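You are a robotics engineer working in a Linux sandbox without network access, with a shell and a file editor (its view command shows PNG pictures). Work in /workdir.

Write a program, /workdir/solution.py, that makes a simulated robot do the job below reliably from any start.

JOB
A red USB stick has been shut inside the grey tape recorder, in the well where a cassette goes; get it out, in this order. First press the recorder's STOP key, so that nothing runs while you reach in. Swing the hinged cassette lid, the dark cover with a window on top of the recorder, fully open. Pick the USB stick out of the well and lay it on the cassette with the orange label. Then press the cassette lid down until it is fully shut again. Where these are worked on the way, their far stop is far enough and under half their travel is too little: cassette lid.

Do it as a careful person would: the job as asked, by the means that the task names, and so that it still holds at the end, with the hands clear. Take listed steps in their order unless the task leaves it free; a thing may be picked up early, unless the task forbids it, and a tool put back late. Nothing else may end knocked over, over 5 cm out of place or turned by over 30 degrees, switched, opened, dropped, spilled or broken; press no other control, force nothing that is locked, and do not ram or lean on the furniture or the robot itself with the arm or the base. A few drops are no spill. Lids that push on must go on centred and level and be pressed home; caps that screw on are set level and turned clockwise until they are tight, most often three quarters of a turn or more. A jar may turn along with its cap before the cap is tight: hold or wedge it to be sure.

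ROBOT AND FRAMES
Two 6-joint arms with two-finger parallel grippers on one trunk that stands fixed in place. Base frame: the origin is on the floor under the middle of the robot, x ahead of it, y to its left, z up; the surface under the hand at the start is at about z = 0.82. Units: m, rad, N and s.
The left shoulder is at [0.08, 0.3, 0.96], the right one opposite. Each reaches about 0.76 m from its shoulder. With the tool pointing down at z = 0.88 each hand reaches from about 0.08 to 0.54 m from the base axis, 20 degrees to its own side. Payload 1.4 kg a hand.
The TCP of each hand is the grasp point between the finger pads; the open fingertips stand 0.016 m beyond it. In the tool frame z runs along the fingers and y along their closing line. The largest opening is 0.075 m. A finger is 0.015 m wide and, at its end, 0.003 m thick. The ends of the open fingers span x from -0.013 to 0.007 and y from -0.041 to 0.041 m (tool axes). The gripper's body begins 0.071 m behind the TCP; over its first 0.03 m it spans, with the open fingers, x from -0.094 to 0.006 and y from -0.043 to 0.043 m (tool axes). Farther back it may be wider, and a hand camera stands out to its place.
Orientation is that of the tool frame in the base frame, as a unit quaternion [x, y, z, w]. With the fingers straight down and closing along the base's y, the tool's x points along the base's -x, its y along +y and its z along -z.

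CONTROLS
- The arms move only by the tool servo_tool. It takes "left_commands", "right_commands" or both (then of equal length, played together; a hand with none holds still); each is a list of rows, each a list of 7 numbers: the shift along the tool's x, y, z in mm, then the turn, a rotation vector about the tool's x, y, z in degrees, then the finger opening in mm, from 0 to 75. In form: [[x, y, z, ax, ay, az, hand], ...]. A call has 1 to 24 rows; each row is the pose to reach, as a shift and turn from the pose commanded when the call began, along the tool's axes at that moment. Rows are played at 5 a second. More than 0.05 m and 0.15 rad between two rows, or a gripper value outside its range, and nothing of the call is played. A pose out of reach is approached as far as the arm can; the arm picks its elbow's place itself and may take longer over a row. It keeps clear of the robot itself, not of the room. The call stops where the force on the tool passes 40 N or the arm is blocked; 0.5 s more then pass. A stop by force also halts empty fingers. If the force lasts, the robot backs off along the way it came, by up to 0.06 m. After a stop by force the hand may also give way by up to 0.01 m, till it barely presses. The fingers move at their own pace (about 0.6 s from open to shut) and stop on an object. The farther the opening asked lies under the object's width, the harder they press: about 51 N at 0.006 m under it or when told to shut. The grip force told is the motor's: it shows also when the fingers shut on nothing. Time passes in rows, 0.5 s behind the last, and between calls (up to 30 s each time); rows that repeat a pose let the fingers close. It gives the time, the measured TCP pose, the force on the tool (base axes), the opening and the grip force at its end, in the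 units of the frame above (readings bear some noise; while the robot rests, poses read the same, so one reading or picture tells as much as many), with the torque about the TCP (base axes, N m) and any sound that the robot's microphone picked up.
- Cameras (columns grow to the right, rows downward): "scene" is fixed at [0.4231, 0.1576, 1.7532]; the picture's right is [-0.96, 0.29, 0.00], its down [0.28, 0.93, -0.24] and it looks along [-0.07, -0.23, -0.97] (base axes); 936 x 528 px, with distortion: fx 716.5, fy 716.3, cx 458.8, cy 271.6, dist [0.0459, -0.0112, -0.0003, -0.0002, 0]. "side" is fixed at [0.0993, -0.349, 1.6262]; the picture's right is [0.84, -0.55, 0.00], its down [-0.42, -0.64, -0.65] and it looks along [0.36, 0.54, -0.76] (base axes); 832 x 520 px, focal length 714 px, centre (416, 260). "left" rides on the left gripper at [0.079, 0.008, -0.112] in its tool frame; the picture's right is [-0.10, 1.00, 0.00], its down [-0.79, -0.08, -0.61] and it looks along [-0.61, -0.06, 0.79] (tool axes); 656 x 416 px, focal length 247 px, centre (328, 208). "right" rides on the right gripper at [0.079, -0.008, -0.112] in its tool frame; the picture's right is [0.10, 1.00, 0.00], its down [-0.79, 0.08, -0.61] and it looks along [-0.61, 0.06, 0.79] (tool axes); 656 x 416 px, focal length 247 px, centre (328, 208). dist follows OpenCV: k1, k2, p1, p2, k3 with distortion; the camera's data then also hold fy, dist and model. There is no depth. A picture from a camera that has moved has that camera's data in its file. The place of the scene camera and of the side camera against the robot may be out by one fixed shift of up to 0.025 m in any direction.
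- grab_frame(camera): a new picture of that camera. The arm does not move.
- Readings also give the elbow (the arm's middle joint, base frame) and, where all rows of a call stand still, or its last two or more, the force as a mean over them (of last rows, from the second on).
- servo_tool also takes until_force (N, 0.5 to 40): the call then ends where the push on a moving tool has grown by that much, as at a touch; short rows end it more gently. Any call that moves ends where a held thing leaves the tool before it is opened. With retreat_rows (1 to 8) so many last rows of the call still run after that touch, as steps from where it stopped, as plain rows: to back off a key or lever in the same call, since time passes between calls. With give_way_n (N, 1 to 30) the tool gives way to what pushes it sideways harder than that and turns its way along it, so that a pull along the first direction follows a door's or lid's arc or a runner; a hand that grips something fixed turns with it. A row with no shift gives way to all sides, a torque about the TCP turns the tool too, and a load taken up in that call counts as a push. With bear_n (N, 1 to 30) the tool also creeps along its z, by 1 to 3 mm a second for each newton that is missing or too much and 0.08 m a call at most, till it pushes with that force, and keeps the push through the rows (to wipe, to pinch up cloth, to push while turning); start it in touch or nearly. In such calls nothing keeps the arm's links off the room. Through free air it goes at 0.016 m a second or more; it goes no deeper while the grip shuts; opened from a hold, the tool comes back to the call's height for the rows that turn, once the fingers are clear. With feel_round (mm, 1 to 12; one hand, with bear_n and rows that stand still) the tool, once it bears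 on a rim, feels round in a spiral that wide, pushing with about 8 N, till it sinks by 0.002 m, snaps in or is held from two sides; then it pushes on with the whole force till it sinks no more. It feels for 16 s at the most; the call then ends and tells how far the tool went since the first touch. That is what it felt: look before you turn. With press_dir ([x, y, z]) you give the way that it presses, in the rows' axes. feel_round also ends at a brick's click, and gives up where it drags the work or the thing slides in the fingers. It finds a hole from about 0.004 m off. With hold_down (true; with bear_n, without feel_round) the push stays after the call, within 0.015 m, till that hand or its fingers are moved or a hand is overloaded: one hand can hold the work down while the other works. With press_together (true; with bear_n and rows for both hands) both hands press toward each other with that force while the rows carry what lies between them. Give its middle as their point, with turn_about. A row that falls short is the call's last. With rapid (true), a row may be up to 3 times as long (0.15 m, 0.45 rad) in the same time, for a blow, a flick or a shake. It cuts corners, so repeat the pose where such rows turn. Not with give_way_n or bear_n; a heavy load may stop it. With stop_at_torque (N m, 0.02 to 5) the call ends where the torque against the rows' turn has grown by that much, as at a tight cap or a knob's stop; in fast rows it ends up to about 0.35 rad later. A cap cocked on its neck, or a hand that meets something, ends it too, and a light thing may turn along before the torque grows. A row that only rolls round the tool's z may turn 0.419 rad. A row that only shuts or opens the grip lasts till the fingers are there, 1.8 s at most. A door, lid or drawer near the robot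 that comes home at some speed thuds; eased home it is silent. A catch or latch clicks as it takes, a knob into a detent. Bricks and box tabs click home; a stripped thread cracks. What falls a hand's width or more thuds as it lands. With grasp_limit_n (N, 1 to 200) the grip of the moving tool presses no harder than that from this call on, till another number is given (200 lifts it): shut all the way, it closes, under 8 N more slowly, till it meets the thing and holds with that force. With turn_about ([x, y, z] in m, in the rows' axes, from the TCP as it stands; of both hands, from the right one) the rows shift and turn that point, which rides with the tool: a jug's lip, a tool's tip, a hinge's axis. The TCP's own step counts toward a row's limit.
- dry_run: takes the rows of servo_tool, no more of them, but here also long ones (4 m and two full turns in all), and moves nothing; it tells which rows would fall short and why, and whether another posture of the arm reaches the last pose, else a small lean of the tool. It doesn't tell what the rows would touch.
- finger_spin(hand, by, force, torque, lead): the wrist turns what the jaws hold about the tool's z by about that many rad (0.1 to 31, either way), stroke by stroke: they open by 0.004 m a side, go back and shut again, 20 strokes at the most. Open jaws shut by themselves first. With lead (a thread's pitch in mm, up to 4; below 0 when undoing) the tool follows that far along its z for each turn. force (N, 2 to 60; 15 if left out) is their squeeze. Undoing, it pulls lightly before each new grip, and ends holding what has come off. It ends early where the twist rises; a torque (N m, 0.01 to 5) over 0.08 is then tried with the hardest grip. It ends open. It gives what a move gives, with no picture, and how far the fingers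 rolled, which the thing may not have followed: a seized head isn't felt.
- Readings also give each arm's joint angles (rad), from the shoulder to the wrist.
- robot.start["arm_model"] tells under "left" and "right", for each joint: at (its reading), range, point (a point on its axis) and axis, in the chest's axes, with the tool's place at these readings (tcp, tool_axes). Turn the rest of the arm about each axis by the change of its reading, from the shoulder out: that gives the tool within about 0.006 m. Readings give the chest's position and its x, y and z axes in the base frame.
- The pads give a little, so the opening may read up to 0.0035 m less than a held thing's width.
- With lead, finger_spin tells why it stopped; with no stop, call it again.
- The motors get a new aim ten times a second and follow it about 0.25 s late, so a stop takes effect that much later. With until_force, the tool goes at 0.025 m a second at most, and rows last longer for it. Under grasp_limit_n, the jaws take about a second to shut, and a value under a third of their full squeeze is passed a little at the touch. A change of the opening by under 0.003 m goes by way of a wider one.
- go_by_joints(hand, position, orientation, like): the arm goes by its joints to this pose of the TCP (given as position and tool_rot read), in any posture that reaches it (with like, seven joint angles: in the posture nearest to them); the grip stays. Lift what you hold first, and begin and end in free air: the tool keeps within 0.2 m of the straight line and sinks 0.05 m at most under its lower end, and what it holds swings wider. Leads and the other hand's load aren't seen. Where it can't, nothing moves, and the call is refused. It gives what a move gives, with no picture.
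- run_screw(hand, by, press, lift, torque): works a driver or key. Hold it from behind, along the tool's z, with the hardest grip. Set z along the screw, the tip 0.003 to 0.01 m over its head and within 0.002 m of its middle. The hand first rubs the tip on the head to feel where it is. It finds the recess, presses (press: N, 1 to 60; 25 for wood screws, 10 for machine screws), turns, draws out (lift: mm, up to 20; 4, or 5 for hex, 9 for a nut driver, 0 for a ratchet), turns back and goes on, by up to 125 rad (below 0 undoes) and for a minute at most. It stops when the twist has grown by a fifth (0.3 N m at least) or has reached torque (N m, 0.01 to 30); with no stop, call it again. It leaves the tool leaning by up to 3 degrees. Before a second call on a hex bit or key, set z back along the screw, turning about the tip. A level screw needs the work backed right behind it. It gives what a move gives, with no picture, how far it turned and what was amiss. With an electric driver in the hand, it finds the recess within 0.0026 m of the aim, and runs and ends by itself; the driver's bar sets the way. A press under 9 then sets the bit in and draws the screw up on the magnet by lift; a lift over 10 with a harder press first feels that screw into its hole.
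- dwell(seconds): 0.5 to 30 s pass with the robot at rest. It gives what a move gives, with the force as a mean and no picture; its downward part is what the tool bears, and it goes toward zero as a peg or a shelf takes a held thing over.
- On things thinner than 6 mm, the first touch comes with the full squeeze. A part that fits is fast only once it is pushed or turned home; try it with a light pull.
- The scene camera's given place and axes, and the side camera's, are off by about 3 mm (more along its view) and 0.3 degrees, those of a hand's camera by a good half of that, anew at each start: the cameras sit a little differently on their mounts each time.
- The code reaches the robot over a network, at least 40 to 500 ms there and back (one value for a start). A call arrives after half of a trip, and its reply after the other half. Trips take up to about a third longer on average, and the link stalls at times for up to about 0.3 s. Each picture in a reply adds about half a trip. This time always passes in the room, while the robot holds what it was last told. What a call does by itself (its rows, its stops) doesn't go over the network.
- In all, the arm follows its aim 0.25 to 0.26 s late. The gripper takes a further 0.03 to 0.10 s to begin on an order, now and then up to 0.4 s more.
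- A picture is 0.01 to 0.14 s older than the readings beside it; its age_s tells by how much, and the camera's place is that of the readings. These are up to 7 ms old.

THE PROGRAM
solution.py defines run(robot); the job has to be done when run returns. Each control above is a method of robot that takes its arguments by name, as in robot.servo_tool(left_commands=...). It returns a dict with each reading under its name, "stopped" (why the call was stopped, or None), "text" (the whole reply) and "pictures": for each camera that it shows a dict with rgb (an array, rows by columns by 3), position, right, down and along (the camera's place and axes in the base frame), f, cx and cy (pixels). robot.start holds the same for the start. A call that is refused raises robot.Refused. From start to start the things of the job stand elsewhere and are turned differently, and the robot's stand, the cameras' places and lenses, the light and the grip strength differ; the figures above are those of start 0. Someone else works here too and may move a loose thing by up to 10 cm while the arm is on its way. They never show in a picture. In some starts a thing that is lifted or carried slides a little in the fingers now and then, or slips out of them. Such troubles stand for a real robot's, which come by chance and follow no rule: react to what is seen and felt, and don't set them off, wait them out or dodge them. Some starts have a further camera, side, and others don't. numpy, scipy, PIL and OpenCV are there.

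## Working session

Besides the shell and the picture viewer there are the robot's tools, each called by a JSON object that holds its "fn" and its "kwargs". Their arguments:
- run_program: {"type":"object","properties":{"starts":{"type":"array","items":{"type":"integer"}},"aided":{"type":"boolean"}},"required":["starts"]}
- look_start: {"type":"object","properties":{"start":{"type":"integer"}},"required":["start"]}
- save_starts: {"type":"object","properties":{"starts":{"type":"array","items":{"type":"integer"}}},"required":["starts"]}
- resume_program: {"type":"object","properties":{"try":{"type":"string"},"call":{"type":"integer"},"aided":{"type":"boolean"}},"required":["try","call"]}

Start 0 reads:
clock: 0.0
left_position: [0.3973, 0.3027, 0.8853]
left_tool_rot: [0.0, 1.0, 0.003, 0.001]
left_ft_force: [-0.3, 0.8, -0.7]
left_moment: [-0.01, 0.02, 0.01]
left_opening: 0.075
left_grip_force: 0.0
left_joint angles: [-0.003, 0.466, 0.0, 1.628, 1.047, 1.576, -0.003]
left_elbow: [0.1988, 0.301, 1.196]
right_position: [0.3983, -0.3029, 0.8843]
right_tool_rot: [0.001, 1.0, -0.003, 0.003]
right_ft_force: [0.8, -0.4, -0.5]
right_moment: [0.0, 0.01, 0.03]
right_opening: 0.075
right_grip_force: 0.1
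right_joint angles: [-0.005, 0.468, 0.0, 1.628, 1.042, 1.578, -0.003]
right_elbow: [0.1993, -0.301, 1.196]
chest position: [0.0002, -0.0001, 0.9602]
chest axes: [[1.0, 0.0, 0.0], [0.0, 1.0, 0.0], [0.0, 0.0, 1.0]]
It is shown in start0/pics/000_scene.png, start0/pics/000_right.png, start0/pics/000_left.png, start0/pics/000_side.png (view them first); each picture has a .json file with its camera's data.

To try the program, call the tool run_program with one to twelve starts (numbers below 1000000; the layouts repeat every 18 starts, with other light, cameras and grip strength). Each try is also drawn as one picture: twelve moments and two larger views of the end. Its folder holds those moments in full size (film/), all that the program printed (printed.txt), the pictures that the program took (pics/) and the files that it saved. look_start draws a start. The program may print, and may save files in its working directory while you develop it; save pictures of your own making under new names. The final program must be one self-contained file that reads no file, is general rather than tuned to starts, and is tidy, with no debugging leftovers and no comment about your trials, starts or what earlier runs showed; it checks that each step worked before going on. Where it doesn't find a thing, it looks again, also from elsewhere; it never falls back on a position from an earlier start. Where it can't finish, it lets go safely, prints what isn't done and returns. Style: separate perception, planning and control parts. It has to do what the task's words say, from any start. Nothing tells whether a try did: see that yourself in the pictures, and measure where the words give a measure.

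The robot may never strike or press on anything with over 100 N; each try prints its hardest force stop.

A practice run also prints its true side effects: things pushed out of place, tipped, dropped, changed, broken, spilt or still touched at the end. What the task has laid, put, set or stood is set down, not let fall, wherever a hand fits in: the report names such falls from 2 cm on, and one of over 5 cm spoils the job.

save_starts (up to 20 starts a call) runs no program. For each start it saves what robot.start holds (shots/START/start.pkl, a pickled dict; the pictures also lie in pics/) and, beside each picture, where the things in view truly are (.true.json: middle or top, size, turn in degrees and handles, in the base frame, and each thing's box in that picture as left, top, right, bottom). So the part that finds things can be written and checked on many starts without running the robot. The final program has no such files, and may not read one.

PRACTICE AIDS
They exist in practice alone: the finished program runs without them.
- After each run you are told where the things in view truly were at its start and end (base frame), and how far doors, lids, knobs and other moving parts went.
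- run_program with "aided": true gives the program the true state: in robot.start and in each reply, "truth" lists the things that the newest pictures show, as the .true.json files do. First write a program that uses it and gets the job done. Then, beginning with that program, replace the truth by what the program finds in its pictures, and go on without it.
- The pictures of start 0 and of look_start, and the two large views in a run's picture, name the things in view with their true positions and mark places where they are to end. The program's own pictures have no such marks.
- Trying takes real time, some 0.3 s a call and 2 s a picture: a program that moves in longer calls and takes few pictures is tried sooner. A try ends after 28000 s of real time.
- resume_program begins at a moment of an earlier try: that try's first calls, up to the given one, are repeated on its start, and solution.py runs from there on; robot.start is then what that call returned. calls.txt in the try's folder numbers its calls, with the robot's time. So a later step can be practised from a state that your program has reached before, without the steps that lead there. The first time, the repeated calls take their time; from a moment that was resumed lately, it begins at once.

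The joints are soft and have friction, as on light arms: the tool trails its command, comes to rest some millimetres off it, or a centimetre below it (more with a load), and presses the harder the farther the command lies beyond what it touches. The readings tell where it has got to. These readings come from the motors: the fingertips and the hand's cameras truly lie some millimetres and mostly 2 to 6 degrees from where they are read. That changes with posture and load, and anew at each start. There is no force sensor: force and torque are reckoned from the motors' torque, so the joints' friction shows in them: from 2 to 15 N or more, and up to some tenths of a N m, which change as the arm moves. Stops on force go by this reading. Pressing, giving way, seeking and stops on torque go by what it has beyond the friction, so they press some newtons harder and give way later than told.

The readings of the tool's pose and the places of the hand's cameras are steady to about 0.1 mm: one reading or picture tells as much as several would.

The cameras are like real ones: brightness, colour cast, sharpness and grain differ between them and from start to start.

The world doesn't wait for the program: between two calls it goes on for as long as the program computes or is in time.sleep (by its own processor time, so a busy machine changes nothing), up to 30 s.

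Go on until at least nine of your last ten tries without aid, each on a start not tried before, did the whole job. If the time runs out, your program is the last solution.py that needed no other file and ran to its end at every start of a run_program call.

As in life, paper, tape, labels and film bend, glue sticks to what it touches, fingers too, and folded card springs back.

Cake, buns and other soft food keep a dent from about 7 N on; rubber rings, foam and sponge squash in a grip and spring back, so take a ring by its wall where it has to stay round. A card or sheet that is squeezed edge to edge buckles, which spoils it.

```bash
cd /workdir; ls -laR . | head -60; for f in start0/pics/*.json; do echo $f; cat $f; echo; done; nproc; free -g; python3 -c "import cv2, numpy, scipy; print(cv2.__version__, numpy.__version__, scipy.__version__)"
```

```text
.:
total 16
drwxr-xr-x  4 agent agent 4096 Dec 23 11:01 .
drwxr-xr-x 22 root  root  4096 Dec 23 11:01 ..
drwxr-xr-x  2 agent agent 4096 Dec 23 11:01 pics
drwxr-xr-x  3 agent agent 4096 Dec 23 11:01 start0

./pics:
total 8
drwxr-xr-x 2 agent agent 4096 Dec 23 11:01 .
drwxr-xr-x 4 agent agent 4096 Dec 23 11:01 ..

./start0:
total 12
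drwxr-xr-x 3 agent agent 4096 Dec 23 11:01 .
drwxr-xr-x 4 agent agent 4096 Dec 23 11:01 ..
drwxr-xr-x 2 agent agent 4096 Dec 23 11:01 pics

./start0/pics:
total 1964
drwxr-xr-x 2 agent agent   4096 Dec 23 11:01 .
drwxr-xr-x 3 agent agent   4096 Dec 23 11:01 ..
-rw-r--r-- 1 agent agent    198 Jan  1  1970 000_left.json
-rw-r--r-- 1 agent agent 398024 Jan  1  1970 000_left.png
-rw-r--r-- 1 agent agent    197 Jan  1  1970 000_right.json
-rw-r--r-- 1 agent agent 296056 Jan  1  1970 000_right.png
-rw-r--r-- 1 agent agent    277 Jan  1  1970 000_scene.json
-rw-r--r-- 1 agent agent 728238 Jan  1  1970 000_scene.png
-rw-r--r-- 1 agent agent    197 Jan  1  1970 000_side.json
-rw-r--r-- 1 agent agent 554322 Jan  1  1970 000_side.png
start0/pics/000_left.json
{"position": [0.3177, 0.3107, 0.9978], "right": [0.0951, 0.9954, 0.0059], "down": [0.786, -0.0786, 0.6132], "along": [0.6109, -0.0536, -0.7899], "f": 247.0, "cx": 328.0, "cy": 208.0, "age_s": 0.037}
start0/pics/000_right.json
{"position": [0.319, -0.3093, 0.9964], "right": [-0.0992, 0.995, -0.0075], "down": [0.7839, 0.0828, 0.6154], "along": [0.613, 0.0551, -0.7882], "f": 247.0, "cx": 328.0, "cy": 208.0, "age_s": 0.044}
start0/pics/000_scene.json
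{"position": [0.4231, 0.1576, 1.7532], "right": [-0.9559, 0.2935, 0.0], "down": [0.2848, 0.9276, -0.2417], "along": [-0.0709, -0.231, -0.9704], "f": 716.5, "cx": 458.8, "cy": 271.6, "fy": 716.3, "dist": [0.0459, -0.0112, -0.0003, -0.0002, 0], "model": "radial", "age_s": 0.029}
start0/pics/000_side.json
{"position": [0.0993, -0.349, 1.6262], "right": [0.8361, -0.5486, 0.0], "down": [-0.4172, -0.6358, -0.6494], "along": [0.3562, 0.543, -0.7605], "f": 714.3, "cx": 416.0, "cy": 260.0, "age_s": 0.032}
2
               total        used        free      shared  buff/cache   available
Mem:               3           0           3           0           0           3
Swap:              0           0           0
4.12.0 2.3.5 1.16.1
```

View /workdir/start0/pics/000_scene.png

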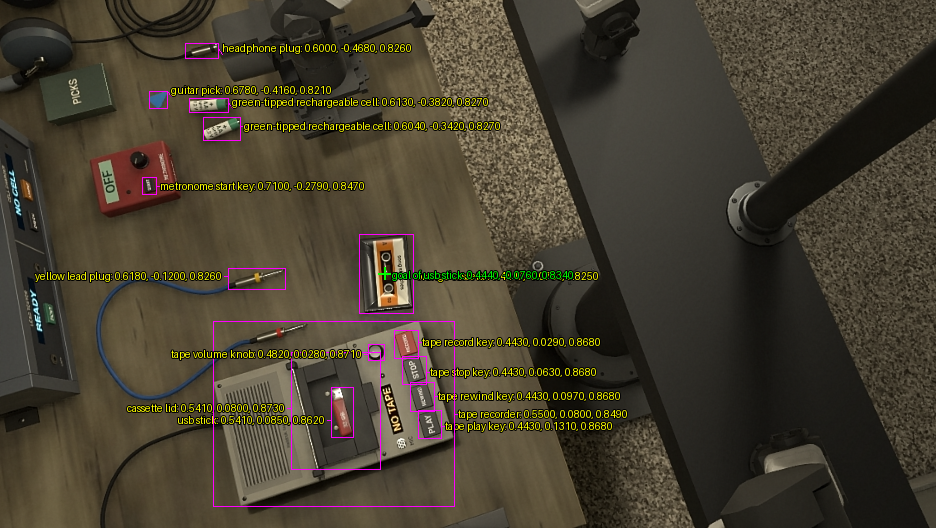

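View /workdir/start0/pics/000_side.png

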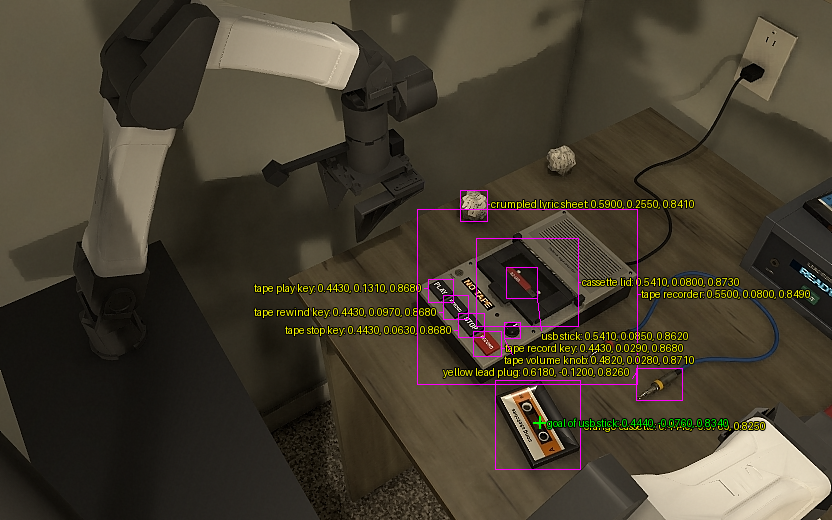

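View /workdir/start0/pics/000_left.png

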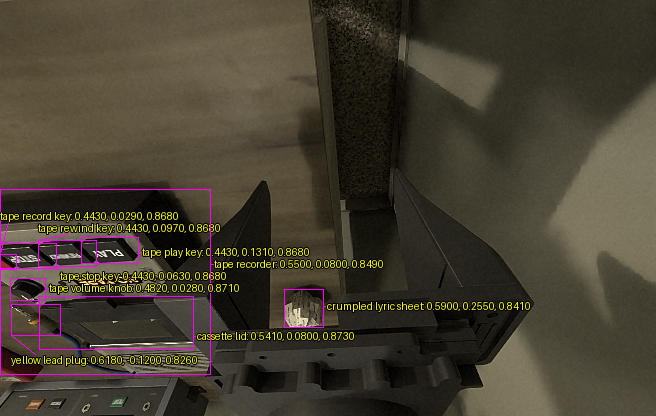

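View /workdir/start0/pics/000_right.png

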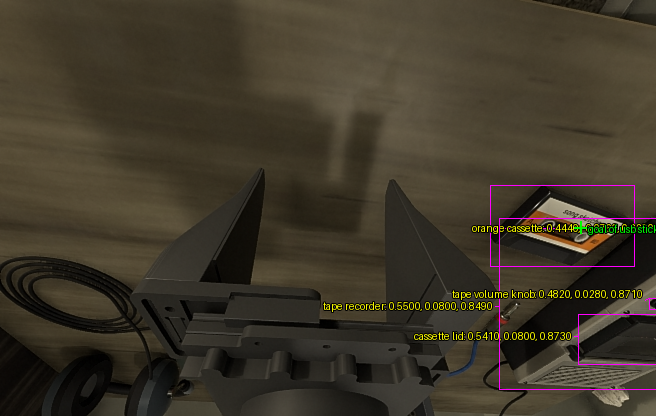

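{"fn": "save_starts", "kwargs": {"starts": [0,1,2,3,4,5,6,7,8,9,10,11,12,13,14,15,16,17]}}

```text
shots/0: start.pkl, pics/000_scene.true.json, pics/000_right.true.json, pics/000_left.true.json, pics/000_side.true.json
shots/1: start.pkl, pics/000_scene.true.json, pics/000_right.true.json, pics/000_left.true.json, pics/000_side.true.json
shots/2: start.pkl, pics/000_scene.true.json, pics/000_right.true.json, pics/000_left.true.json, pics/000_side.true.json
shots/3: start.pkl, pics/000_scene.true.json, pics/000_right.true.json, pics/000_left.true.json, pics/000_side.true.json
shots/4: start.pkl, pics/000_scene.true.json, pics/000_right.true.json, pics/000_left.true.json, pics/000_side.true.json
shots/5: start.pkl, pics/000_scene.true.json, pics/000_right.true.json, pics/000_left.true.json, pics/000_side.true.json
shots/6: start.pkl, pics/000_scene.true.json, pics/000_right.true.json, pics/000_left.true.json, pics/000_side.true.json
shots/7: start.pkl, pics/000_scene.true.json, pics/000_right.true.json, pics/000_left.true.json, pics/000_side.true.json
shots/8: start.pkl, pics/000_scene.true.json, pics/000_right.true.json, pics/000_left.true.json, pics/000_side.true.json
shots/9: start.pkl, pics/000_scene.true.json, pics/000_right.true.json, pics/000_left.true.json, pics/000_side.true.json
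shots/10: start.pkl, pics/000_scene.true.json, pics/000_right.true.json, pics/000_left.true.json, pics/000_side.true.json
shots/11: start.pkl, pics/000_scene.true.json, pics/000_right.true.json, pics/000_left.true.json, pics/000_side.true.json
shots/12: start.pkl, pics/000_scene.true.json, pics/000_right.true.json, pics/000_left.true.json, pics/000_side.true.json
shots/13: start.pkl, pics/000_scene.true.json, pics/000_right.true.json, pics/000_left.true.json, pics/000_side.true.json
shots/14: start.pkl, pics/000_scene.true.json, pics/000_right.true.json, pics/000_left.true.json, pics/000_side.true.json
shots/15: start.pkl, pics/000_scene.true.json, pics/000_right.true.json, pics/000_left.true.json, pics/000_side.true.json
shots/16: start.pkl, pics/000_scene.true.json, pics/000_right.true.json, pics/000_left.true.json, pics/000_side.true.json
shots/17: start.pkl, pics/000_scene.true.json, pics/000_right.true.json, pics/000_left.true.json, pics/000_side.true.json
```

```bash
cd /workdir; ls shots/0 shots/0/pics; cat shots/0/pics/000_scene.true.json; echo; python3 -c "
import pickle, numpy as np
d=pickle.load(open('shots/0/start.pkl','rb'))
for k,v in d.items():
    if k=='pictures':
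        for c,p in v.items(): print(c,{a:(b if a!='rgb' else b.shape) for a,b in p.items()})
    else: print(k,repr(v))
"
```

```text
shots/0:
pics
start.pkl

shots/0/pics:
000_left.json
000_left.png
000_left.true.json
000_right.json
000_right.png
000_right.true.json
000_scene.json
000_scene.png
000_scene.true.json
000_side.json
000_side.png
000_side.true.json
{"time_s": 0.0, "things": [{"name": "tape stop key", "centre": [0.443, 0.063, 0.868], "handles": [[0.443, 0.063, 0.871]], "moves": "slides", "axis": [0.0, 0.0, -1.0], "now": -0.0, "shut_open": [0.0, 0.002], "box": [402, 356, 426, 384]}, {"name": "cassette lid", "centre": [0.541, 0.08, 0.873], "handles": [[0.501, 0.08, 0.875]], "moves": "turns", "axis": [0.0, 1.0, 0.0], "pivot": [0.583, 0.08, 0.876], "now": -0.0, "shut_open": [0.0, 105.0], "box": [291, 352, 380, 469]}, {"name": "usb stick", "centre": [0.541, 0.085, 0.862], "size": [0.058, 0.018, 0.009], "yaw": -89.0, "tilt": 0, "foot_top_z": [0.858, 0.867], "box": [331, 387, 353, 437]}, {"name": "orange cassette", "centre": [0.444, -0.076, 0.825], "size": [0.1, 0.064, 0.011], "yaw": 79.0, "tilt": 0, "foot_top_z": [0.82, 0.831], "box": [359, 234, 413, 313]}, {"name": "tape play key", "centre": [0.443, 0.131, 0.868], "handles": [[0.443, 0.131, 0.871]], "moves": "slides", "axis": [0.0, 0.0, -1.0], "now": -0.0, "shut_open": [0.0, 0.002], "box": [418, 410, 441, 438]}, {"name": "crumpled lyric sheet", "centre": [0.59, 0.255, 0.841], "size": [0.044, 0.038, 0.043], "yaw": -90.0, "tilt": 0, "foot_top_z": [0.82, 0.863]}, {"name": "tape rewind key", "centre": [0.443, 0.097, 0.868], "handles": [[0.443, 0.097, 0.871]], "moves": "slides", "axis": [0.0, 0.0, -1.0], "now": -0.0, "shut_open": [0.0, 0.002], "box": [410, 382, 434, 411]}, {"name": "green-tipped rechargeable cell", "centre":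 [0.604, -0.342, 0.827], "size": [0.014, 0.05, 0.014], "yaw": -82.0, "tilt": 23, "foot_top_z": [0.817, 0.836], "box": [203, 117, 240, 140]}, {"name": "green-tipped rechargeable cell", "centre": [0.613, -0.382, 0.827], "size": [0.014, 0.05, 0.014], "yaw": -102.0, "tilt": 23, "foot_top_z": [0.817, 0.836], "box": [189, 98, 228, 112]}, {"name": "headphone plug", "centre": [0.6, -0.468, 0.826], "size": [0.012, 0.012, 0.036], "yaw": -90.0, "tilt": 90, "foot_top_z": [0.82, 0.832], "box": [185, 43, 218, 58]}, {"name": "tape recorder", "centre": [0.55, 0.08, 0.849], "size": [0.15, 0.26, 0.059], "yaw": -90.0, "tilt": 0, "foot_top_z": [0.82, 0.879], "box": [213, 321, 454, 506]}, {"name": "tape record key", "centre": [0.443, 0.029, 0.868], "handles": [[0.443, 0.029, 0.871]], "moves": "slides", "axis": [0.0, 0.0, -1.0], "now": -0.0, "shut_open": [0.0, 0.002], "box": [394, 330, 418, 358]}, {"name": "tape volume knob", "centre": [0.482, 0.028, 0.871], "handles": [[0.482, 0.028, 0.871]], "moves": "turns", "axis": [0.0, 0.0, -1.0], "pivot": [0.482, 0.028, 0.865], "now": 135.0, "shut_open": [0.0, 270.0], "box": [368, 344, 384, 360]}, {"name": "yellow lead plug", "centre": [0.618, -0.12, 0.826], "size": [0.012, 0.012, 0.036], "yaw": -90.0, "tilt": 90, "foot_top_z": [0.82, 0.832], "box": [228, 268, 285, 289]}, {"name": "guitar pick", "centre": [0.678, -0.416, 0.821], "size": [0.022, 0.026, 0.001], "yaw": -60.0, "tilt": 0, "foot_top_z": [0.82, 0.821], "box": [149, 91, 167, 108]}, {"name": "metronome start key", "centre": [0.71, -0.279, 0.847], "handles": [[0.71, -0.279, 0.849]], "moves": "slides", "axis": [0.0, 0.0, -1.0], "now": -0.0, "shut_open": [0.0, 0.002], "box": [142, 177, 156, 194]}]}
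stopped None
text 'clock: 0.0\nleft_position: [0.3973, 0.3027, 0.8853]\nleft_tool_rot: [0.0, 1.0, 0.003, 0.001]\nleft_ft_force: [-0.3, 0.8, -0.7]\nleft_moment: [-0.01, 0.02, 0.01]\nleft_opening: 0.075\nleft_grip_force: 0.0\nleft_joint angles: [-0.003, 0.466, 0.0, 1.628, 1.047, 1.576, -0.003]\nleft_elbow: [0.1988, 0.301, 1.196]\nright_position: [0.3983, -0.3029, 0.8843]\nright_tool_rot: [0.001, 1.0, -0.003, 0.003]\nright_ft_force: [0.8, -0.4, -0.5]\nright_moment: [0.0, 0.01, 0.03]\nright_opening: 0.075\nright_grip_force: 0.1\nright_joint angles: [-0.005, 0.468, 0.0, 1.628, 1.042, 1.578, -0.003]\nright_elbow: [0.1993, -0.301, 1.196]\nchest position: [0.0002, -0.0001, 0.9602]\nchest axes: [[1.0, 0.0, 0.0], [0.0, 1.0, 0.0], [0.0, 0.0, 1.0]]'
clock 0.0
left_position [0.3973, 0.3027, 0.8853]
left_tool_rot [0.0, 1.0, 0.003, 0.001]
left_ft_force [-0.3, 0.8, -0.7]
left_moment [-0.01, 0.02, 0.01]
left_opening 0.075
left_grip_force 0.0
left_joint angles [-0.003, 0.466, 0.0, 1.628, 1.047, 1.576, -0.003]
left_elbow [0.1988, 0.301, 1.196]
right_position [0.3983, -0.3029, 0.8843]
right_tool_rot [0.001, 1.0, -0.003, 0.003]
right_ft_force [0.8, -0.4, -0.5]
right_moment [0.0, 0.01, 0.03]
right_opening 0.075
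right_grip_force 0.1
right_joint angles [-0.005, 0.468, 0.0, 1.628, 1.042, 1.578, -0.003]
right_elbow [0.1993, -0.301, 1.196]
chest position [0.0002, -0.0001, 0.9602]
chest axes [[1.0, 0.0, 0.0], [0.0, 1.0, 0.0], [0.0, 0.0, 1.0]]
scene {'position': array([0.4231, 0.1576, 1.7532]), 'right': array([-0.9559,  0.2935,  0.    ]), 'down': array([ 0.2848,  0.9276, -0.2417]), 'along': array([-0.0709, -0.231 , -0.9704]), 'f': 716.5, 'cx': 458.8, 'cy': 271.6, 'fy': 716.3, 'dist': array([ 0.0459, -0.0112, -0.0003, -0.0002,  0.    ]), 'model': 'radial', 'age_s': 0.029, 'rgb': (528, 936, 3)}
right {'position': array([ 0.319 , -0.3093,  0.9964]), 'right': array([-0.0992,  0.995 , -0.0075]), 'down': array([0.7839, 0.0828, 0.6154]), 'along': array([ 0.613 ,  0.0551, -0.7882]), 'f': 247.0, 'cx': 328.0, 'cy': 208.0, 'age_s': 0.044, 'rgb': (416, 656, 3)}
left {'position': array([0.3177, 0.3107, 0.9978]), 'right': array([0.0951, 0.9954, 0.0059]), 'down': array([ 0.786 , -0.0786,  0.6132]), 'along': array([ 0.6109, -0.0536, -0.7899]), 'f': 247.0, 'cx': 328.0, 'cy': 208.0, 'age_s': 0.037, 'rgb': (416, 656, 3)}
side {'position': array([ 0.0993, -0.349 ,  1.6262]), 'right': array([ 0.8361, -0.5486,  0.    ]), 'down': array([-0.4172, -0.6358, -0.6494]), 'along': array([ 0.3562,  0.543 , -0.7605]), 'f': 714.3, 'cx': 416.0, 'cy': 260.0, 'age_s': 0.032, 'rgb': (520, 832, 3)}
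arm_model {'left': {'at': [-0.00419, 0.46565, 0.0, 1.62752, 1.0465, 1.57656, -0.00419], 'range': [[-2.58309, 3.01942], [-1.53589, 2.05949], [0.0, 0.0], [0.03491, 3.05433], [-1.53589, 1.53589], [0.03491, 3.10669], [-2.05949, 2.05949]], 'point': [[0.06, 0.3, -0.0409], [0.08, 0.3001, 0.0], [0.08, 0.3001, 0.0], [0.1985, 0.3006, 0.2359], [0.4408, 0.3016, 0.1656], [0.4804, 0.3018, 0.0917], [0.441, 0.3018, 0.0563]], 'axis': [[0.0, 0.0, -1.0], [-0.0042, 1.0, 0.0], [0.0, 0.0, 0.0], [-0.0042, 1.0, 0.0], [-0.0042, 1.0, 0.0], [1.0, 0.0042, 0.0019], [-0.0019, -0.0058, 1.0]], 'slides': [False, False, False, False, False, False, False], 'tcp': [0.3972, 0.3026, -0.0747], 'tool_axes': [[-1.0, 0.0, -0.0019], [0.0, 1.0, 0.0058], [0.0019, 0.0058, -1.0]]}, 'right': {'at': [-0.00454, 0.46792, 0.0, 1.62752, 1.04144, 1.57813, -0.00367], 'range': [[-2.58309, 3.01942], [-1.53589, 2.05949], [0.0, 0.0], [0.03491, 3.05433], [-1.53589, 1.53589], [0.03491, 3.10669], [-2.05949, 2.05949]], 'point': [[0.06, -0.3, -0.0409], [0.08, -0.3001, 0.0], [0.08, -0.3001, 0.0], [0.1991, -0.3006, 0.2356], [0.4412, -0.3017, 0.1648], [0.481, -0.3019, 0.091], [0.4417, -0.302, 0.0555]], 'axis': [[0.0, 0.0, 1.0], [0.0046, 1.0, 0.0], [0.0, 0.0, 0.0], [0.0046, 1.0, 0.0], [0.0046, 1.0, 0.0], [-1.0, 0.0046, -0.0046], [0.0046, -0.0073, -1.0]], 'slides': [False, False, False, False, False, False, False], 'tcp': [0.3983, -0.3029, -0.0757], 'tool_axes': [[-1.0, 0.0009, -0.0046], [0.001, 1.0, -0.0073], [0.0046, -0.0073, -1.0]]}}
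```

```bash
cd /workdir; mkdir -p dev; cat > dev/mont.py <<'E'
import cv2, numpy as np, sys
def mont(ims, cols, scale=1.0):
    ims=[cv2.resize(i,None,fx=scale,fy=scale,interpolation=cv2.INTER_AREA if scale<1 else cv2.INTER_CUBIC) for i in ims]
    h=max(i.shape[0] for i in ims); w=max(i.shape[1] for i in ims)
    rows=(len(ims)+cols-1)//cols
    o=np.zeros((rows*h,cols*w,3),np.uint8)
    for k,i in enumerate(ims):
        if i.ndim==2: i=cv2.cvtColor(i,cv2.COLOR_GRAY2BGR)
        o[k//cols*h:k//cols*h+i.shape[0],k%cols*w:k%cols*w+i.shape[1]]=i
    return o
if __name__=='__main__':
    out,cols,scale=sys.argv[1],int(sys.argv[2]),float(sys.argv[3])
    ims=[]
    for f in sys.argv[4:]:
        i=cv2.imread(f); cv2.putText(i,f[-40:],(5,20),0,0.6,(0,255,255),2); ims.append(i)
    cv2.imwrite(out,mont(ims,cols,scale))
E
python3 dev/mont.py dev/m1.png 3 0.66 shots/{0..8}/pics/000_scene.png; python3 dev/mont.py dev/m2.png 3 0.66 shots/{9..17}/pics/000_scene.png
```

```text
(no output)
```

View /workdir/dev/m1.png

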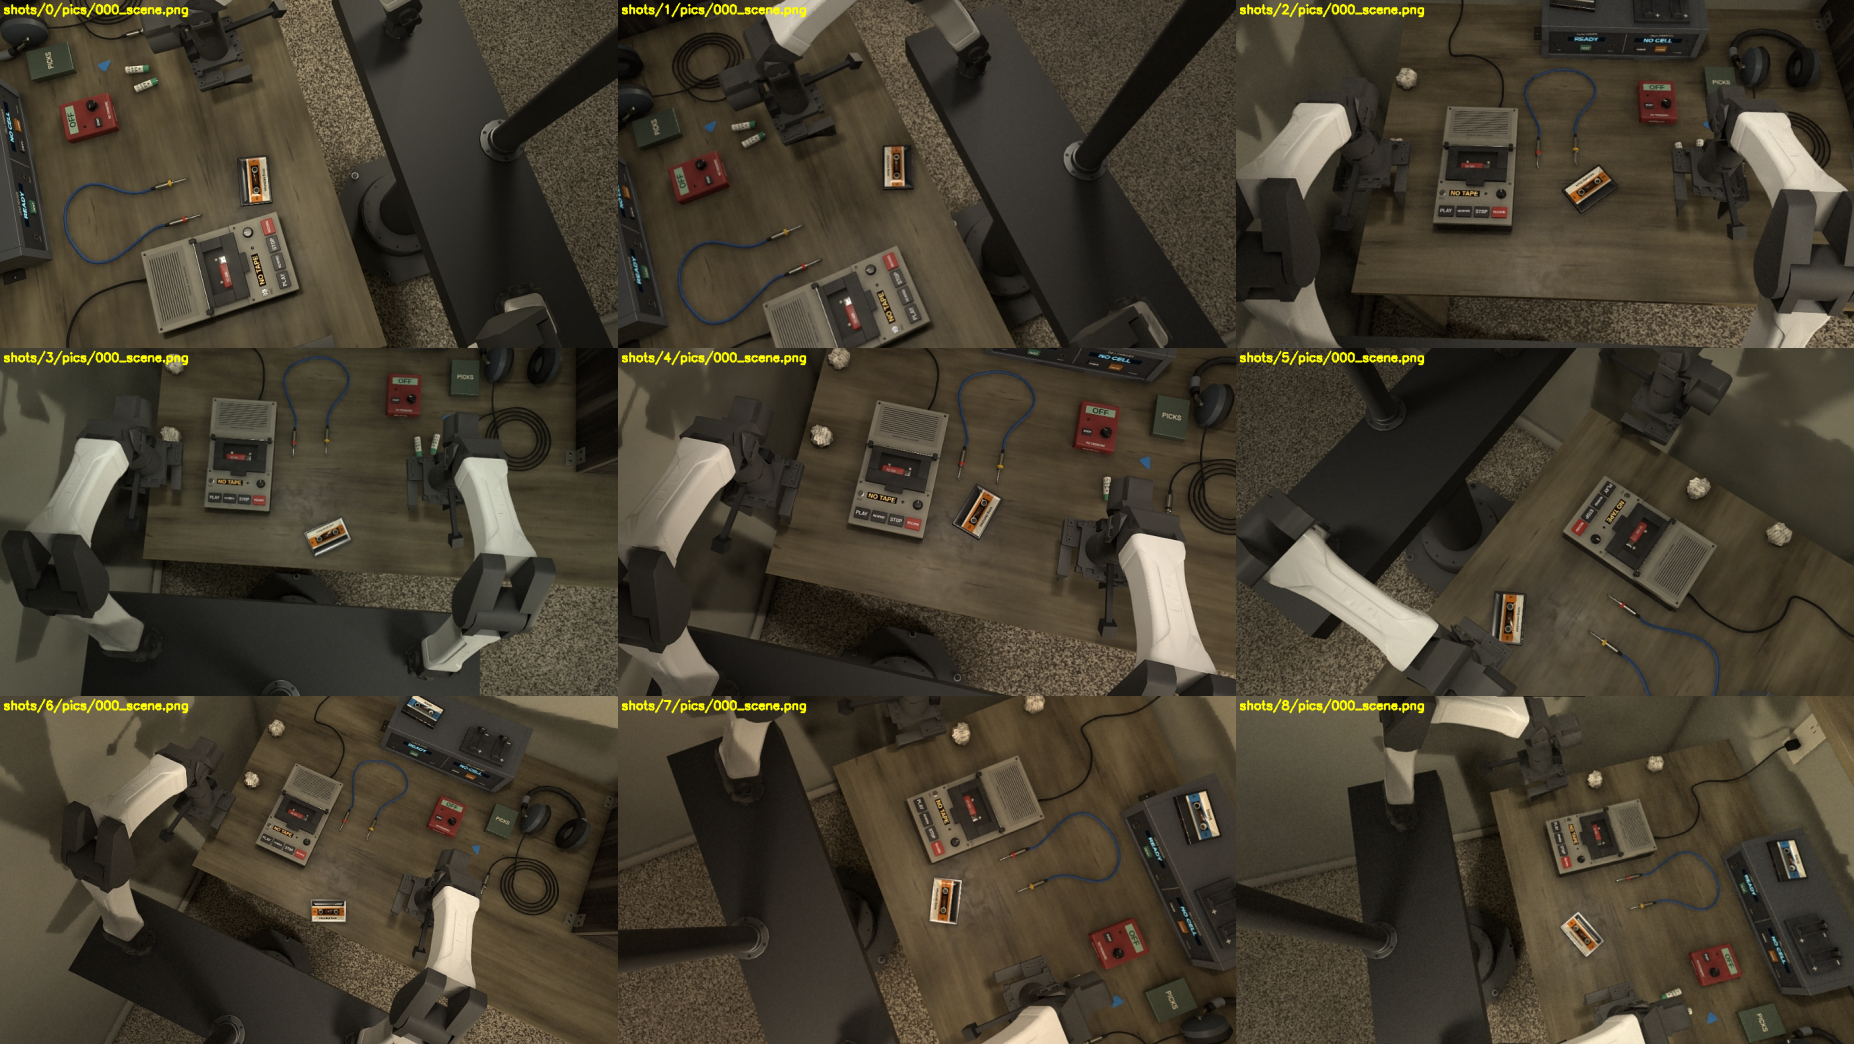

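View /workdir/dev/m2.png

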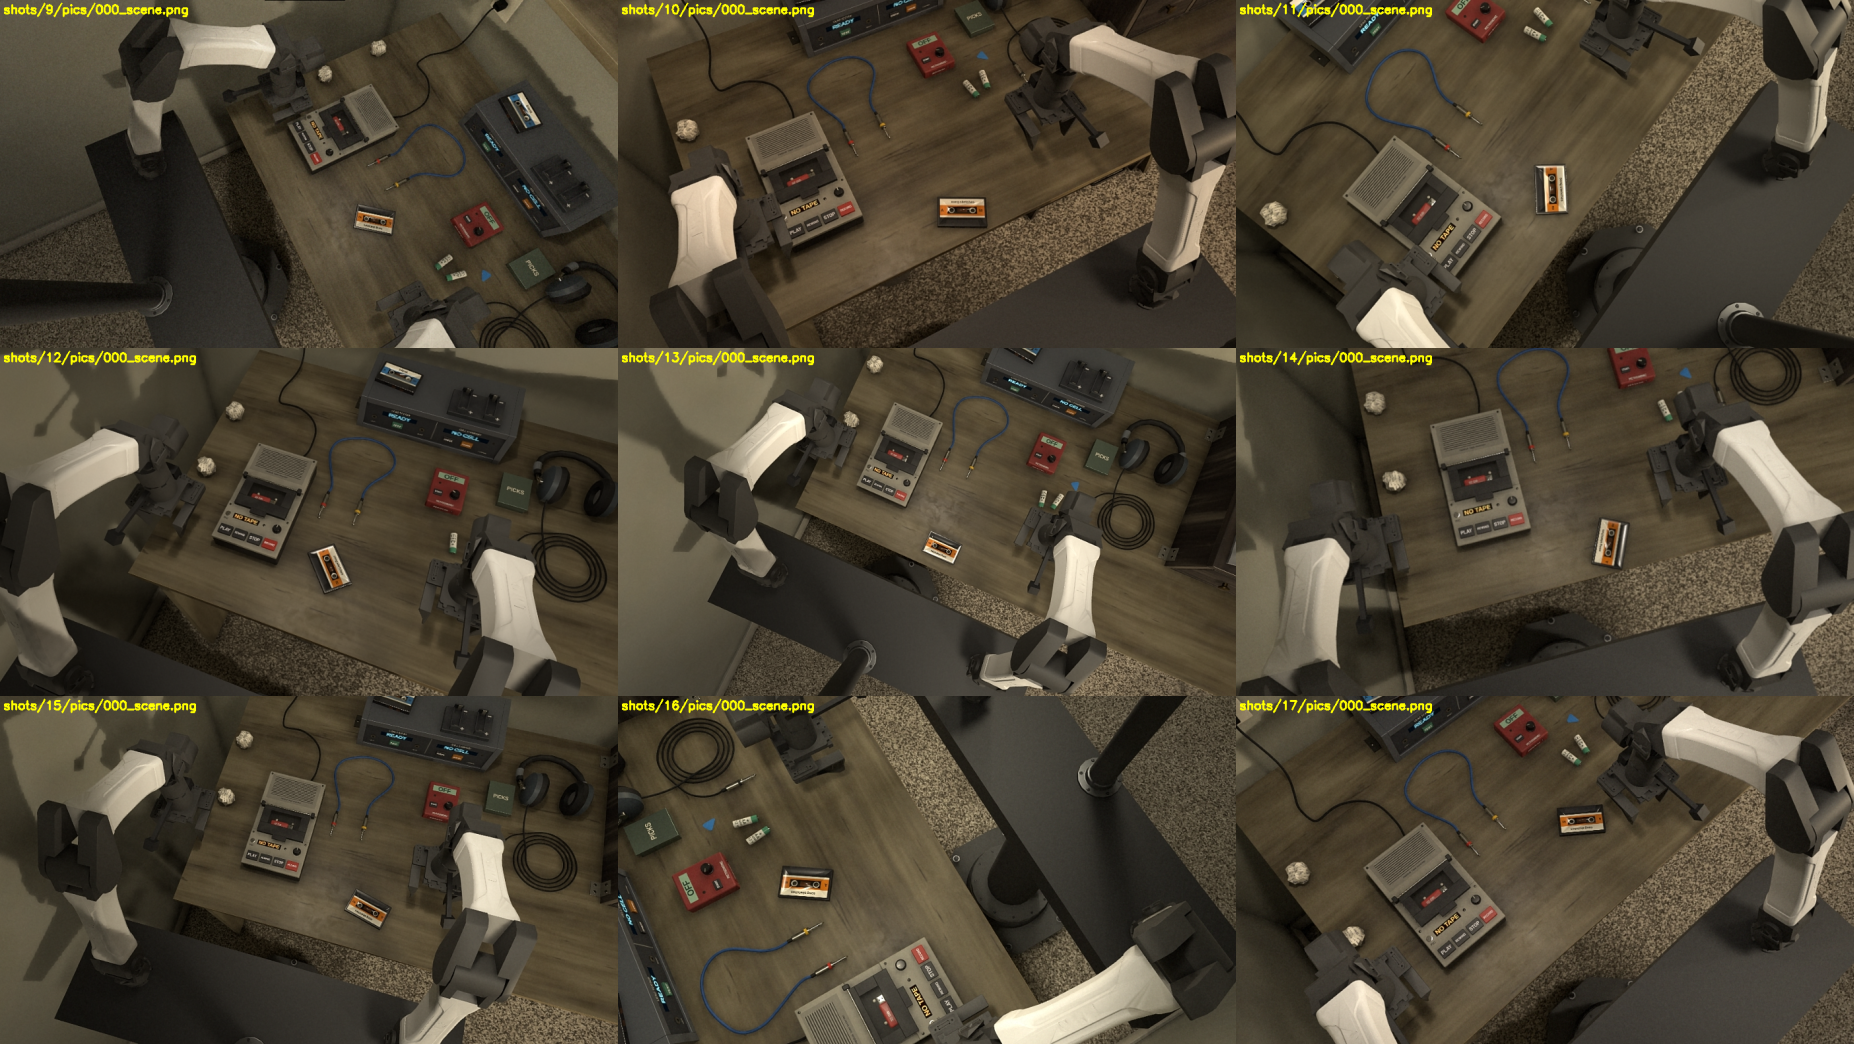

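```bash
cd /workdir; cat > dev/tab.py <<'E'
import json,glob,pickle,numpy as np
for s in range(18):
    T={}
    for f in glob.glob(f'shots/{s}/pics/*.true.json'):
        for t in json.load(open(f))['things']: T[t['name']]=t
    d=pickle.load(open(f'shots/{s}/start.pkl','rb'))
    r=T['tape recorder']; u=T['usb stick']; c=T['orange cassette']; l=T['cassette lid']
    a=np.radians(r['yaw']+90); R=np.array([[np.cos(a),np.sin(a)],[-np.sin(a),np.cos(a)]])
    print(s,'rec',r['centre'],r['yaw'],r['size'],'usb',np.round(R@(np.array(u['centre'])-r['centre'])[:2],3),u['centre'][2],u['yaw']-r['yaw'],u['size'],'cas',c['centre'],c['yaw'],'lid',l['axis'],l['now'],list(d['pictures']),d['left_position'],d['right_position'])
print(sorted(T))
E
python3 dev/tab.py; cat shots/9/pics/000_side.true.json
```

```text
0 rec [0.55, 0.08, 0.849] -90.0 [0.15, 0.26, 0.059] usb [-0.009  0.005] 0.862 1.0 [0.058, 0.018, 0.009] cas [0.444, -0.076, 0.825] 79.0 lid [0.0, 1.0, 0.0] -0.0 ['scene', 'right', 'left', 'side'] [0.3973, 0.3027, 0.8853] [0.3983, -0.3029, 0.8843]
1 rec [0.5, 0.08, 0.849] -90.0 [0.15, 0.26, 0.059] usb [-0.009  0.005] 0.862 1.0 [0.058, 0.018, 0.009] cas [0.3, -0.158, 0.825] -112.0 lid [0.0, 1.0, 0.0] -0.0 ['scene', 'right', 'left', 'side'] [0.3989, 0.3009, 0.8853] [0.3979, -0.2995, 0.8842]
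2 rec [0.5, 0.13, 0.849] -90.0 [0.15, 0.26, 0.059] usb [-0.009  0.005] 0.862 1.0 [0.058, 0.018, 0.009] cas [0.468, -0.1, 0.825] -52.0 lid [0.0, 1.0, 0.0] -0.0 ['scene', 'right', 'left', 'side'] [0.3986, 0.3005, 0.8857] [0.3989, -0.2999, 0.8846]
3 rec [0.5, 0.13, 0.849] -90.0 [0.15, 0.26, 0.059] usb [-0.009  0.005] 0.862 1.0 [0.058, 0.018, 0.009] cas [0.323, -0.086, 0.825] -62.0 lid [0.0, 1.0, 0.0] -0.0 ['scene', 'right', 'left', 'side'] [0.3976, 0.3003, 0.886] [0.3979, -0.3029, 0.8847]
4 rec [0.55, 0.08, 0.849] -90.0 [0.15, 0.26, 0.059] usb [-0.009  0.005] 0.862 1.0 [0.058, 0.018, 0.009] cas [0.504, -0.092, 0.825] 161.0 lid [0.0, 1.0, 0.0] -0.0 ['scene', 'right', 'left', 'side'] [0.3988, 0.3006, 0.8854] [0.3985, -0.2996, 0.8846]
5 rec [0.55, 0.08, 0.849] -90.0 [0.15, 0.26, 0.059] usb [-0.009  0.005] 0.862 1.0 [0.058, 0.018, 0.009] cas [0.431, -0.192, 0.825] -58.0 lid [0.0, 1.0, 0.0] -0.0 ['scene', 'right', 'left', 'side'] [0.3968, 0.2996, 0.8855] [0.3966, -0.3009, 0.8845]
6 rec [0.55, 0.08, 0.849] -90.0 [0.15, 0.26, 0.059] usb [-0.009  0.005] 0.862 1.0 [0.058, 0.018, 0.009] cas [0.339, -0.105, 0.825] 115.0 lid [0.0, 1.0, 0.0] -0.0 ['scene', 'right', 'left', 'side'] [0.3991, 0.2994, 0.8854] [0.3985, -0.2999, 0.8845]
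7 rec [0.5, 0.08, 0.849] -90.0 [0.15, 0.26, 0.059] usb [-0.009  0.005] 0.862 1.0 [0.058, 0.018, 0.009] cas [0.369, -0.08, 0.825] 62.0 lid [0.0, 1.0, 0.0] -0.0 ['scene', 'right', 'left', 'side'] [0.3988, 0.3004, 0.8857] [0.3979, -0.303, 0.8845]
8 rec [0.55, 0.13, 0.849] -90.0 [0.15, 0.26, 0.059] usb [-0.009  0.005] 0.862 1.0 [0.058, 0.018, 0.009] cas [0.438, -0.103, 0.825] 116.0 lid [0.0, 1.0, 0.0] -0.0 ['scene', 'right', 'left', 'side'] [0.3984, 0.3031, 0.8883] [0.3985, -0.2978, 0.8842]
9 rec [0.55, 0.18, 0.849] -90.0 [0.15, 0.26, 0.059] usb [-0.009  0.005] 0.862 1.0 [0.058, 0.018, 0.009] cas [0.508, -0.075, 0.825] 141.0 lid [0.0, 1.0, 0.0] -0.0 ['scene', 'right', 'left', 'side'] [0.3967, 0.2999, 0.8863] [0.3974, -0.2973, 0.8843]
10 rec [0.55, 0.18, 0.849] -90.0 [0.15, 0.26, 0.059] usb [-0.009  0.005] 0.862 1.0 [0.058, 0.018, 0.009] cas [0.35, -0.08, 0.825] -117.0 lid [0.0, 1.0, 0.0] -0.0 ['scene', 'right', 'left', 'side'] [0.3993, 0.2986, 0.8858] [0.3974, -0.3005, 0.8847]
11 rec [0.55, 0.18, 0.849] -90.0 [0.15, 0.26, 0.059] usb [-0.009  0.005] 0.862 1.0 [0.058, 0.018, 0.009] cas [0.38, 0.001, 0.825] 130.0 lid [0.0, 1.0, 0.0] -0.0 ['scene', 'right', 'left', 'side'] [0.3998, 0.2974, 0.885] [0.3993, -0.2975, 0.8844]
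12 rec [0.55, 0.13, 0.849] -90.0 [0.15, 0.26, 0.059] usb [-0.009  0.005] 0.862 1.0 [0.058, 0.018, 0.009] cas [0.453, -0.054, 0.825] -139.0 lid [0.0, 1.0, 0.0] -0.0 ['scene', 'right', 'left', 'side'] [0.3965, 0.2974, 0.8877] [0.3972, -0.3009, 0.8843]
13 rec [0.5, 0.13, 0.849] -90.0 [0.15, 0.26, 0.059] usb [-0.009  0.005] 0.862 1.0 [0.058, 0.018, 0.009] cas [0.309, -0.085, 0.825] 90.0 lid [0.0, 1.0, 0.0] -0.0 ['scene', 'right', 'left', 'side'] [0.3935, 0.2984, 0.8879] [0.3956, -0.3022, 0.8861]
14 rec [0.55, 0.08, 0.849] -90.0 [0.15, 0.26, 0.059] usb [-0.009  0.005] 0.862 1.0 [0.058, 0.018, 0.009] cas [0.354, -0.148, 0.825] -25.0 lid [0.0, 1.0, 0.0] -0.0 ['scene', 'right', 'left', 'side'] [0.3968, 0.2981, 0.8851] [0.3982, -0.2998, 0.8844]
15 rec [0.5, 0.08, 0.849] -90.0 [0.15, 0.26, 0.059] usb [-0.009  0.005] 0.862 1.0 [0.058, 0.018, 0.009] cas [0.348, -0.178, 0.825] 76.0 lid [0.0, 1.0, 0.0] -0.0 ['scene', 'right', 'left', 'side'] [0.3987, 0.303, 0.8852] [0.3992, -0.3013, 0.8844]
16 rec [0.55, 0.18, 0.849] -90.0 [0.15, 0.26, 0.059] usb [-0.009  0.005] 0.862 1.0 [0.058, 0.018, 0.009] cas [0.566, -0.106, 0.825] -34.0 lid [0.0, 1.0, 0.0] -0.0 ['scene', 'right', 'left', 'side'] [0.3982, 0.3028, 0.8855] [0.3976, -0.303, 0.8843]
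17 rec [0.55, 0.13, 0.849] -90.0 [0.15, 0.26, 0.059] usb [-0.009  0.005] 0.862 1.0 [0.058, 0.018, 0.009] cas [0.48, -0.206, 0.825] 54.0 lid [0.0, 1.0, 0.0] -0.0 ['scene', 'right', 'left', 'side'] [0.3968, 0.3018, 0.8849] [0.397, -0.3015, 0.8841]
['cassette lid', 'crumpled lyric sheet', 'green-tipped rechargeable cell', 'guitar pick', 'metronome start key', 'orange cassette', 'tape play key', 'tape record key', 'tape recorder', 'tape rewind key', 'tape stop key', 'tape volume knob', 'tempo knob', 'usb stick', 'yellow lead plug']
{"time_s": 0.0, "things": [{"name": "tape stop key", "centre": [0.443, 0.163, 0.868], "handles": [[0.443, 0.163, 0.871]], "moves": "slides", "axis": [0.0, 0.0, -1.0], "now": -0.0, "shut_open": [0.0, 0.002], "box": [464, 259, 482, 274]}, {"name": "cassette lid", "centre": [0.541, 0.18, 0.873], "handles": [[0.501, 0.18, 0.875]], "moves": "turns", "axis": [0.0, 1.0, 0.0], "pivot": [0.583, 0.18, 0.876], "now": -0.0, "shut_open": [0.0, 105.0], "box": [496, 252, 566, 308]}, {"name": "usb stick", "centre": [0.541, 0.185, 0.862], "size": [0.058, 0.018, 0.009], "yaw": -89.0, "tilt": 0, "foot_top_z": [0.858, 0.867], "box": [519, 269, 539, 292]}, {"name": "orange cassette", "centre": [0.508, -0.075, 0.825], "size": [0.1, 0.064, 0.011], "yaw": 141.0, "tilt": 0, "foot_top_z": [0.82, 0.831], "box": [409, 356, 470, 417]}, {"name": "tape play key", "centre": [0.443, 0.231, 0.868], "handles": [[0.443, 0.231, 0.871]], "moves": "slides", "axis": [0.0, 0.0, -1.0], "now": -0.0, "shut_open": [0.0, 0.002], "box": [482, 239, 499, 253]}, {"name": "tape rewind key", "centre": [0.443, 0.197, 0.868], "handles": [[0.443, 0.197, 0.871]], "moves": "slides", "axis": [0.0, 0.0, -1.0], "now": -0.0, "shut_open": [0.0, 0.002], "box": [473, 249, 491, 263]}, {"name": "tape record key",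 "centre": [0.443, 0.129, 0.868], "handles": [[0.443, 0.129, 0.871]], "moves": "slides", "axis": [0.0, 0.0, -1.0], "now": -0.0, "shut_open": [0.0, 0.002], "box": [455, 270, 474, 285]}, {"name": "tape volume knob", "centre": [0.482, 0.128, 0.871], "handles": [[0.482, 0.128, 0.871]], "moves": "turns", "axis": [0.0, 0.0, -1.0], "pivot": [0.482, 0.128, 0.865], "now": 135.0, "shut_open": [0.0, 270.0], "box": [478, 279, 490, 290]}, {"name": "tape recorder", "centre": [0.55, 0.18, 0.849], "size": [0.15, 0.26, 0.059], "yaw": -90.0, "tilt": 0, "foot_top_z": [0.82, 0.879], "box": [446, 237, 620, 355]}, {"name": "crumpled lyric sheet", "centre": [0.59, 0.355, 0.841], "size": [0.044, 0.038, 0.043], "yaw": -90.0, "tilt": 0, "foot_top_z": [0.82, 0.863], "box": [577, 234, 601, 259]}, {"name": "green-tipped rechargeable cell", "centre": [0.604, -0.242, 0.827], "size": [0.014, 0.05, 0.014], "yaw": -82.0, "tilt": 23, "foot_top_z": [0.817, 0.836], "box": [422, 485, 459, 508]}, {"name": "headphone plug", "centre": [0.6, -0.368, 0.826], "size": [0.012, 0.012, 0.036], "yaw": -90.0, "tilt": 90, "foot_top_z": [0.82, 0.832]}, {"name": "green-tipped rechargeable cell", "centre": [0.613, -0.282, 0.827], "size": [0.014, 0.05, 0.014], "yaw": -102.0, "tilt": 23, "foot_top_z": [0.817, 0.836], "box": [414, 507, 436, 520]}, {"name": "guitar pick", "centre": [0.678, -0.316, 0.821], "size": [0.022, 0.026, 0.001], "yaw": -60.0, "tilt": 0, "foot_top_z": [0.82, 0.821]}, {"name": "headphone cord", "centre": [0.646, -0.473, 0.823], "corners": [[0.764, -0.407, 0.862], [0.628, -0.368, 0.826], [0.565, -0.507, 0.822], [0.658, -0.556, 0.822]], "top_z": 0.862}, {"name": "red lead plug", "centre": [0.608, 0.06, 0.826], "size": [0.012, 0.012, 0.036], "yaw": -90.0, "tilt": 90, "foot_top_z": [0.82, 0.832], "box": [506,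 343, 550, 363]}]}
```

```bash
cd /workdir; cat > dev/crop.py <<'E'
import json,cv2,numpy as np
from mont import mont
ims=[]
for s in range(18):
    for cam in ['side']:
        T={t['name']:t for t in json.load(open(f'shots/{s}/pics/000_{cam}.true.json'))['things']}
        if 'box' not in T.get('cassette lid',{}): continue
        b=T['cassette lid']['box']; cx=(b[0]+b[2])//2; cy=(b[1]+b[3])//2
        im=cv2.imread(f'shots/{s}/pics/000_{cam}.png')
        c=cv2.getRectSubPix(im,(160,160),(cx,cy))
        c=(255*(c/255.)**0.6).astype(np.uint8)
        ims.append(c)
cv2.imwrite('dev/m1.png',mont(ims[:12],4,3))
E
python3 dev/crop.py
```

```text
(no output)
```

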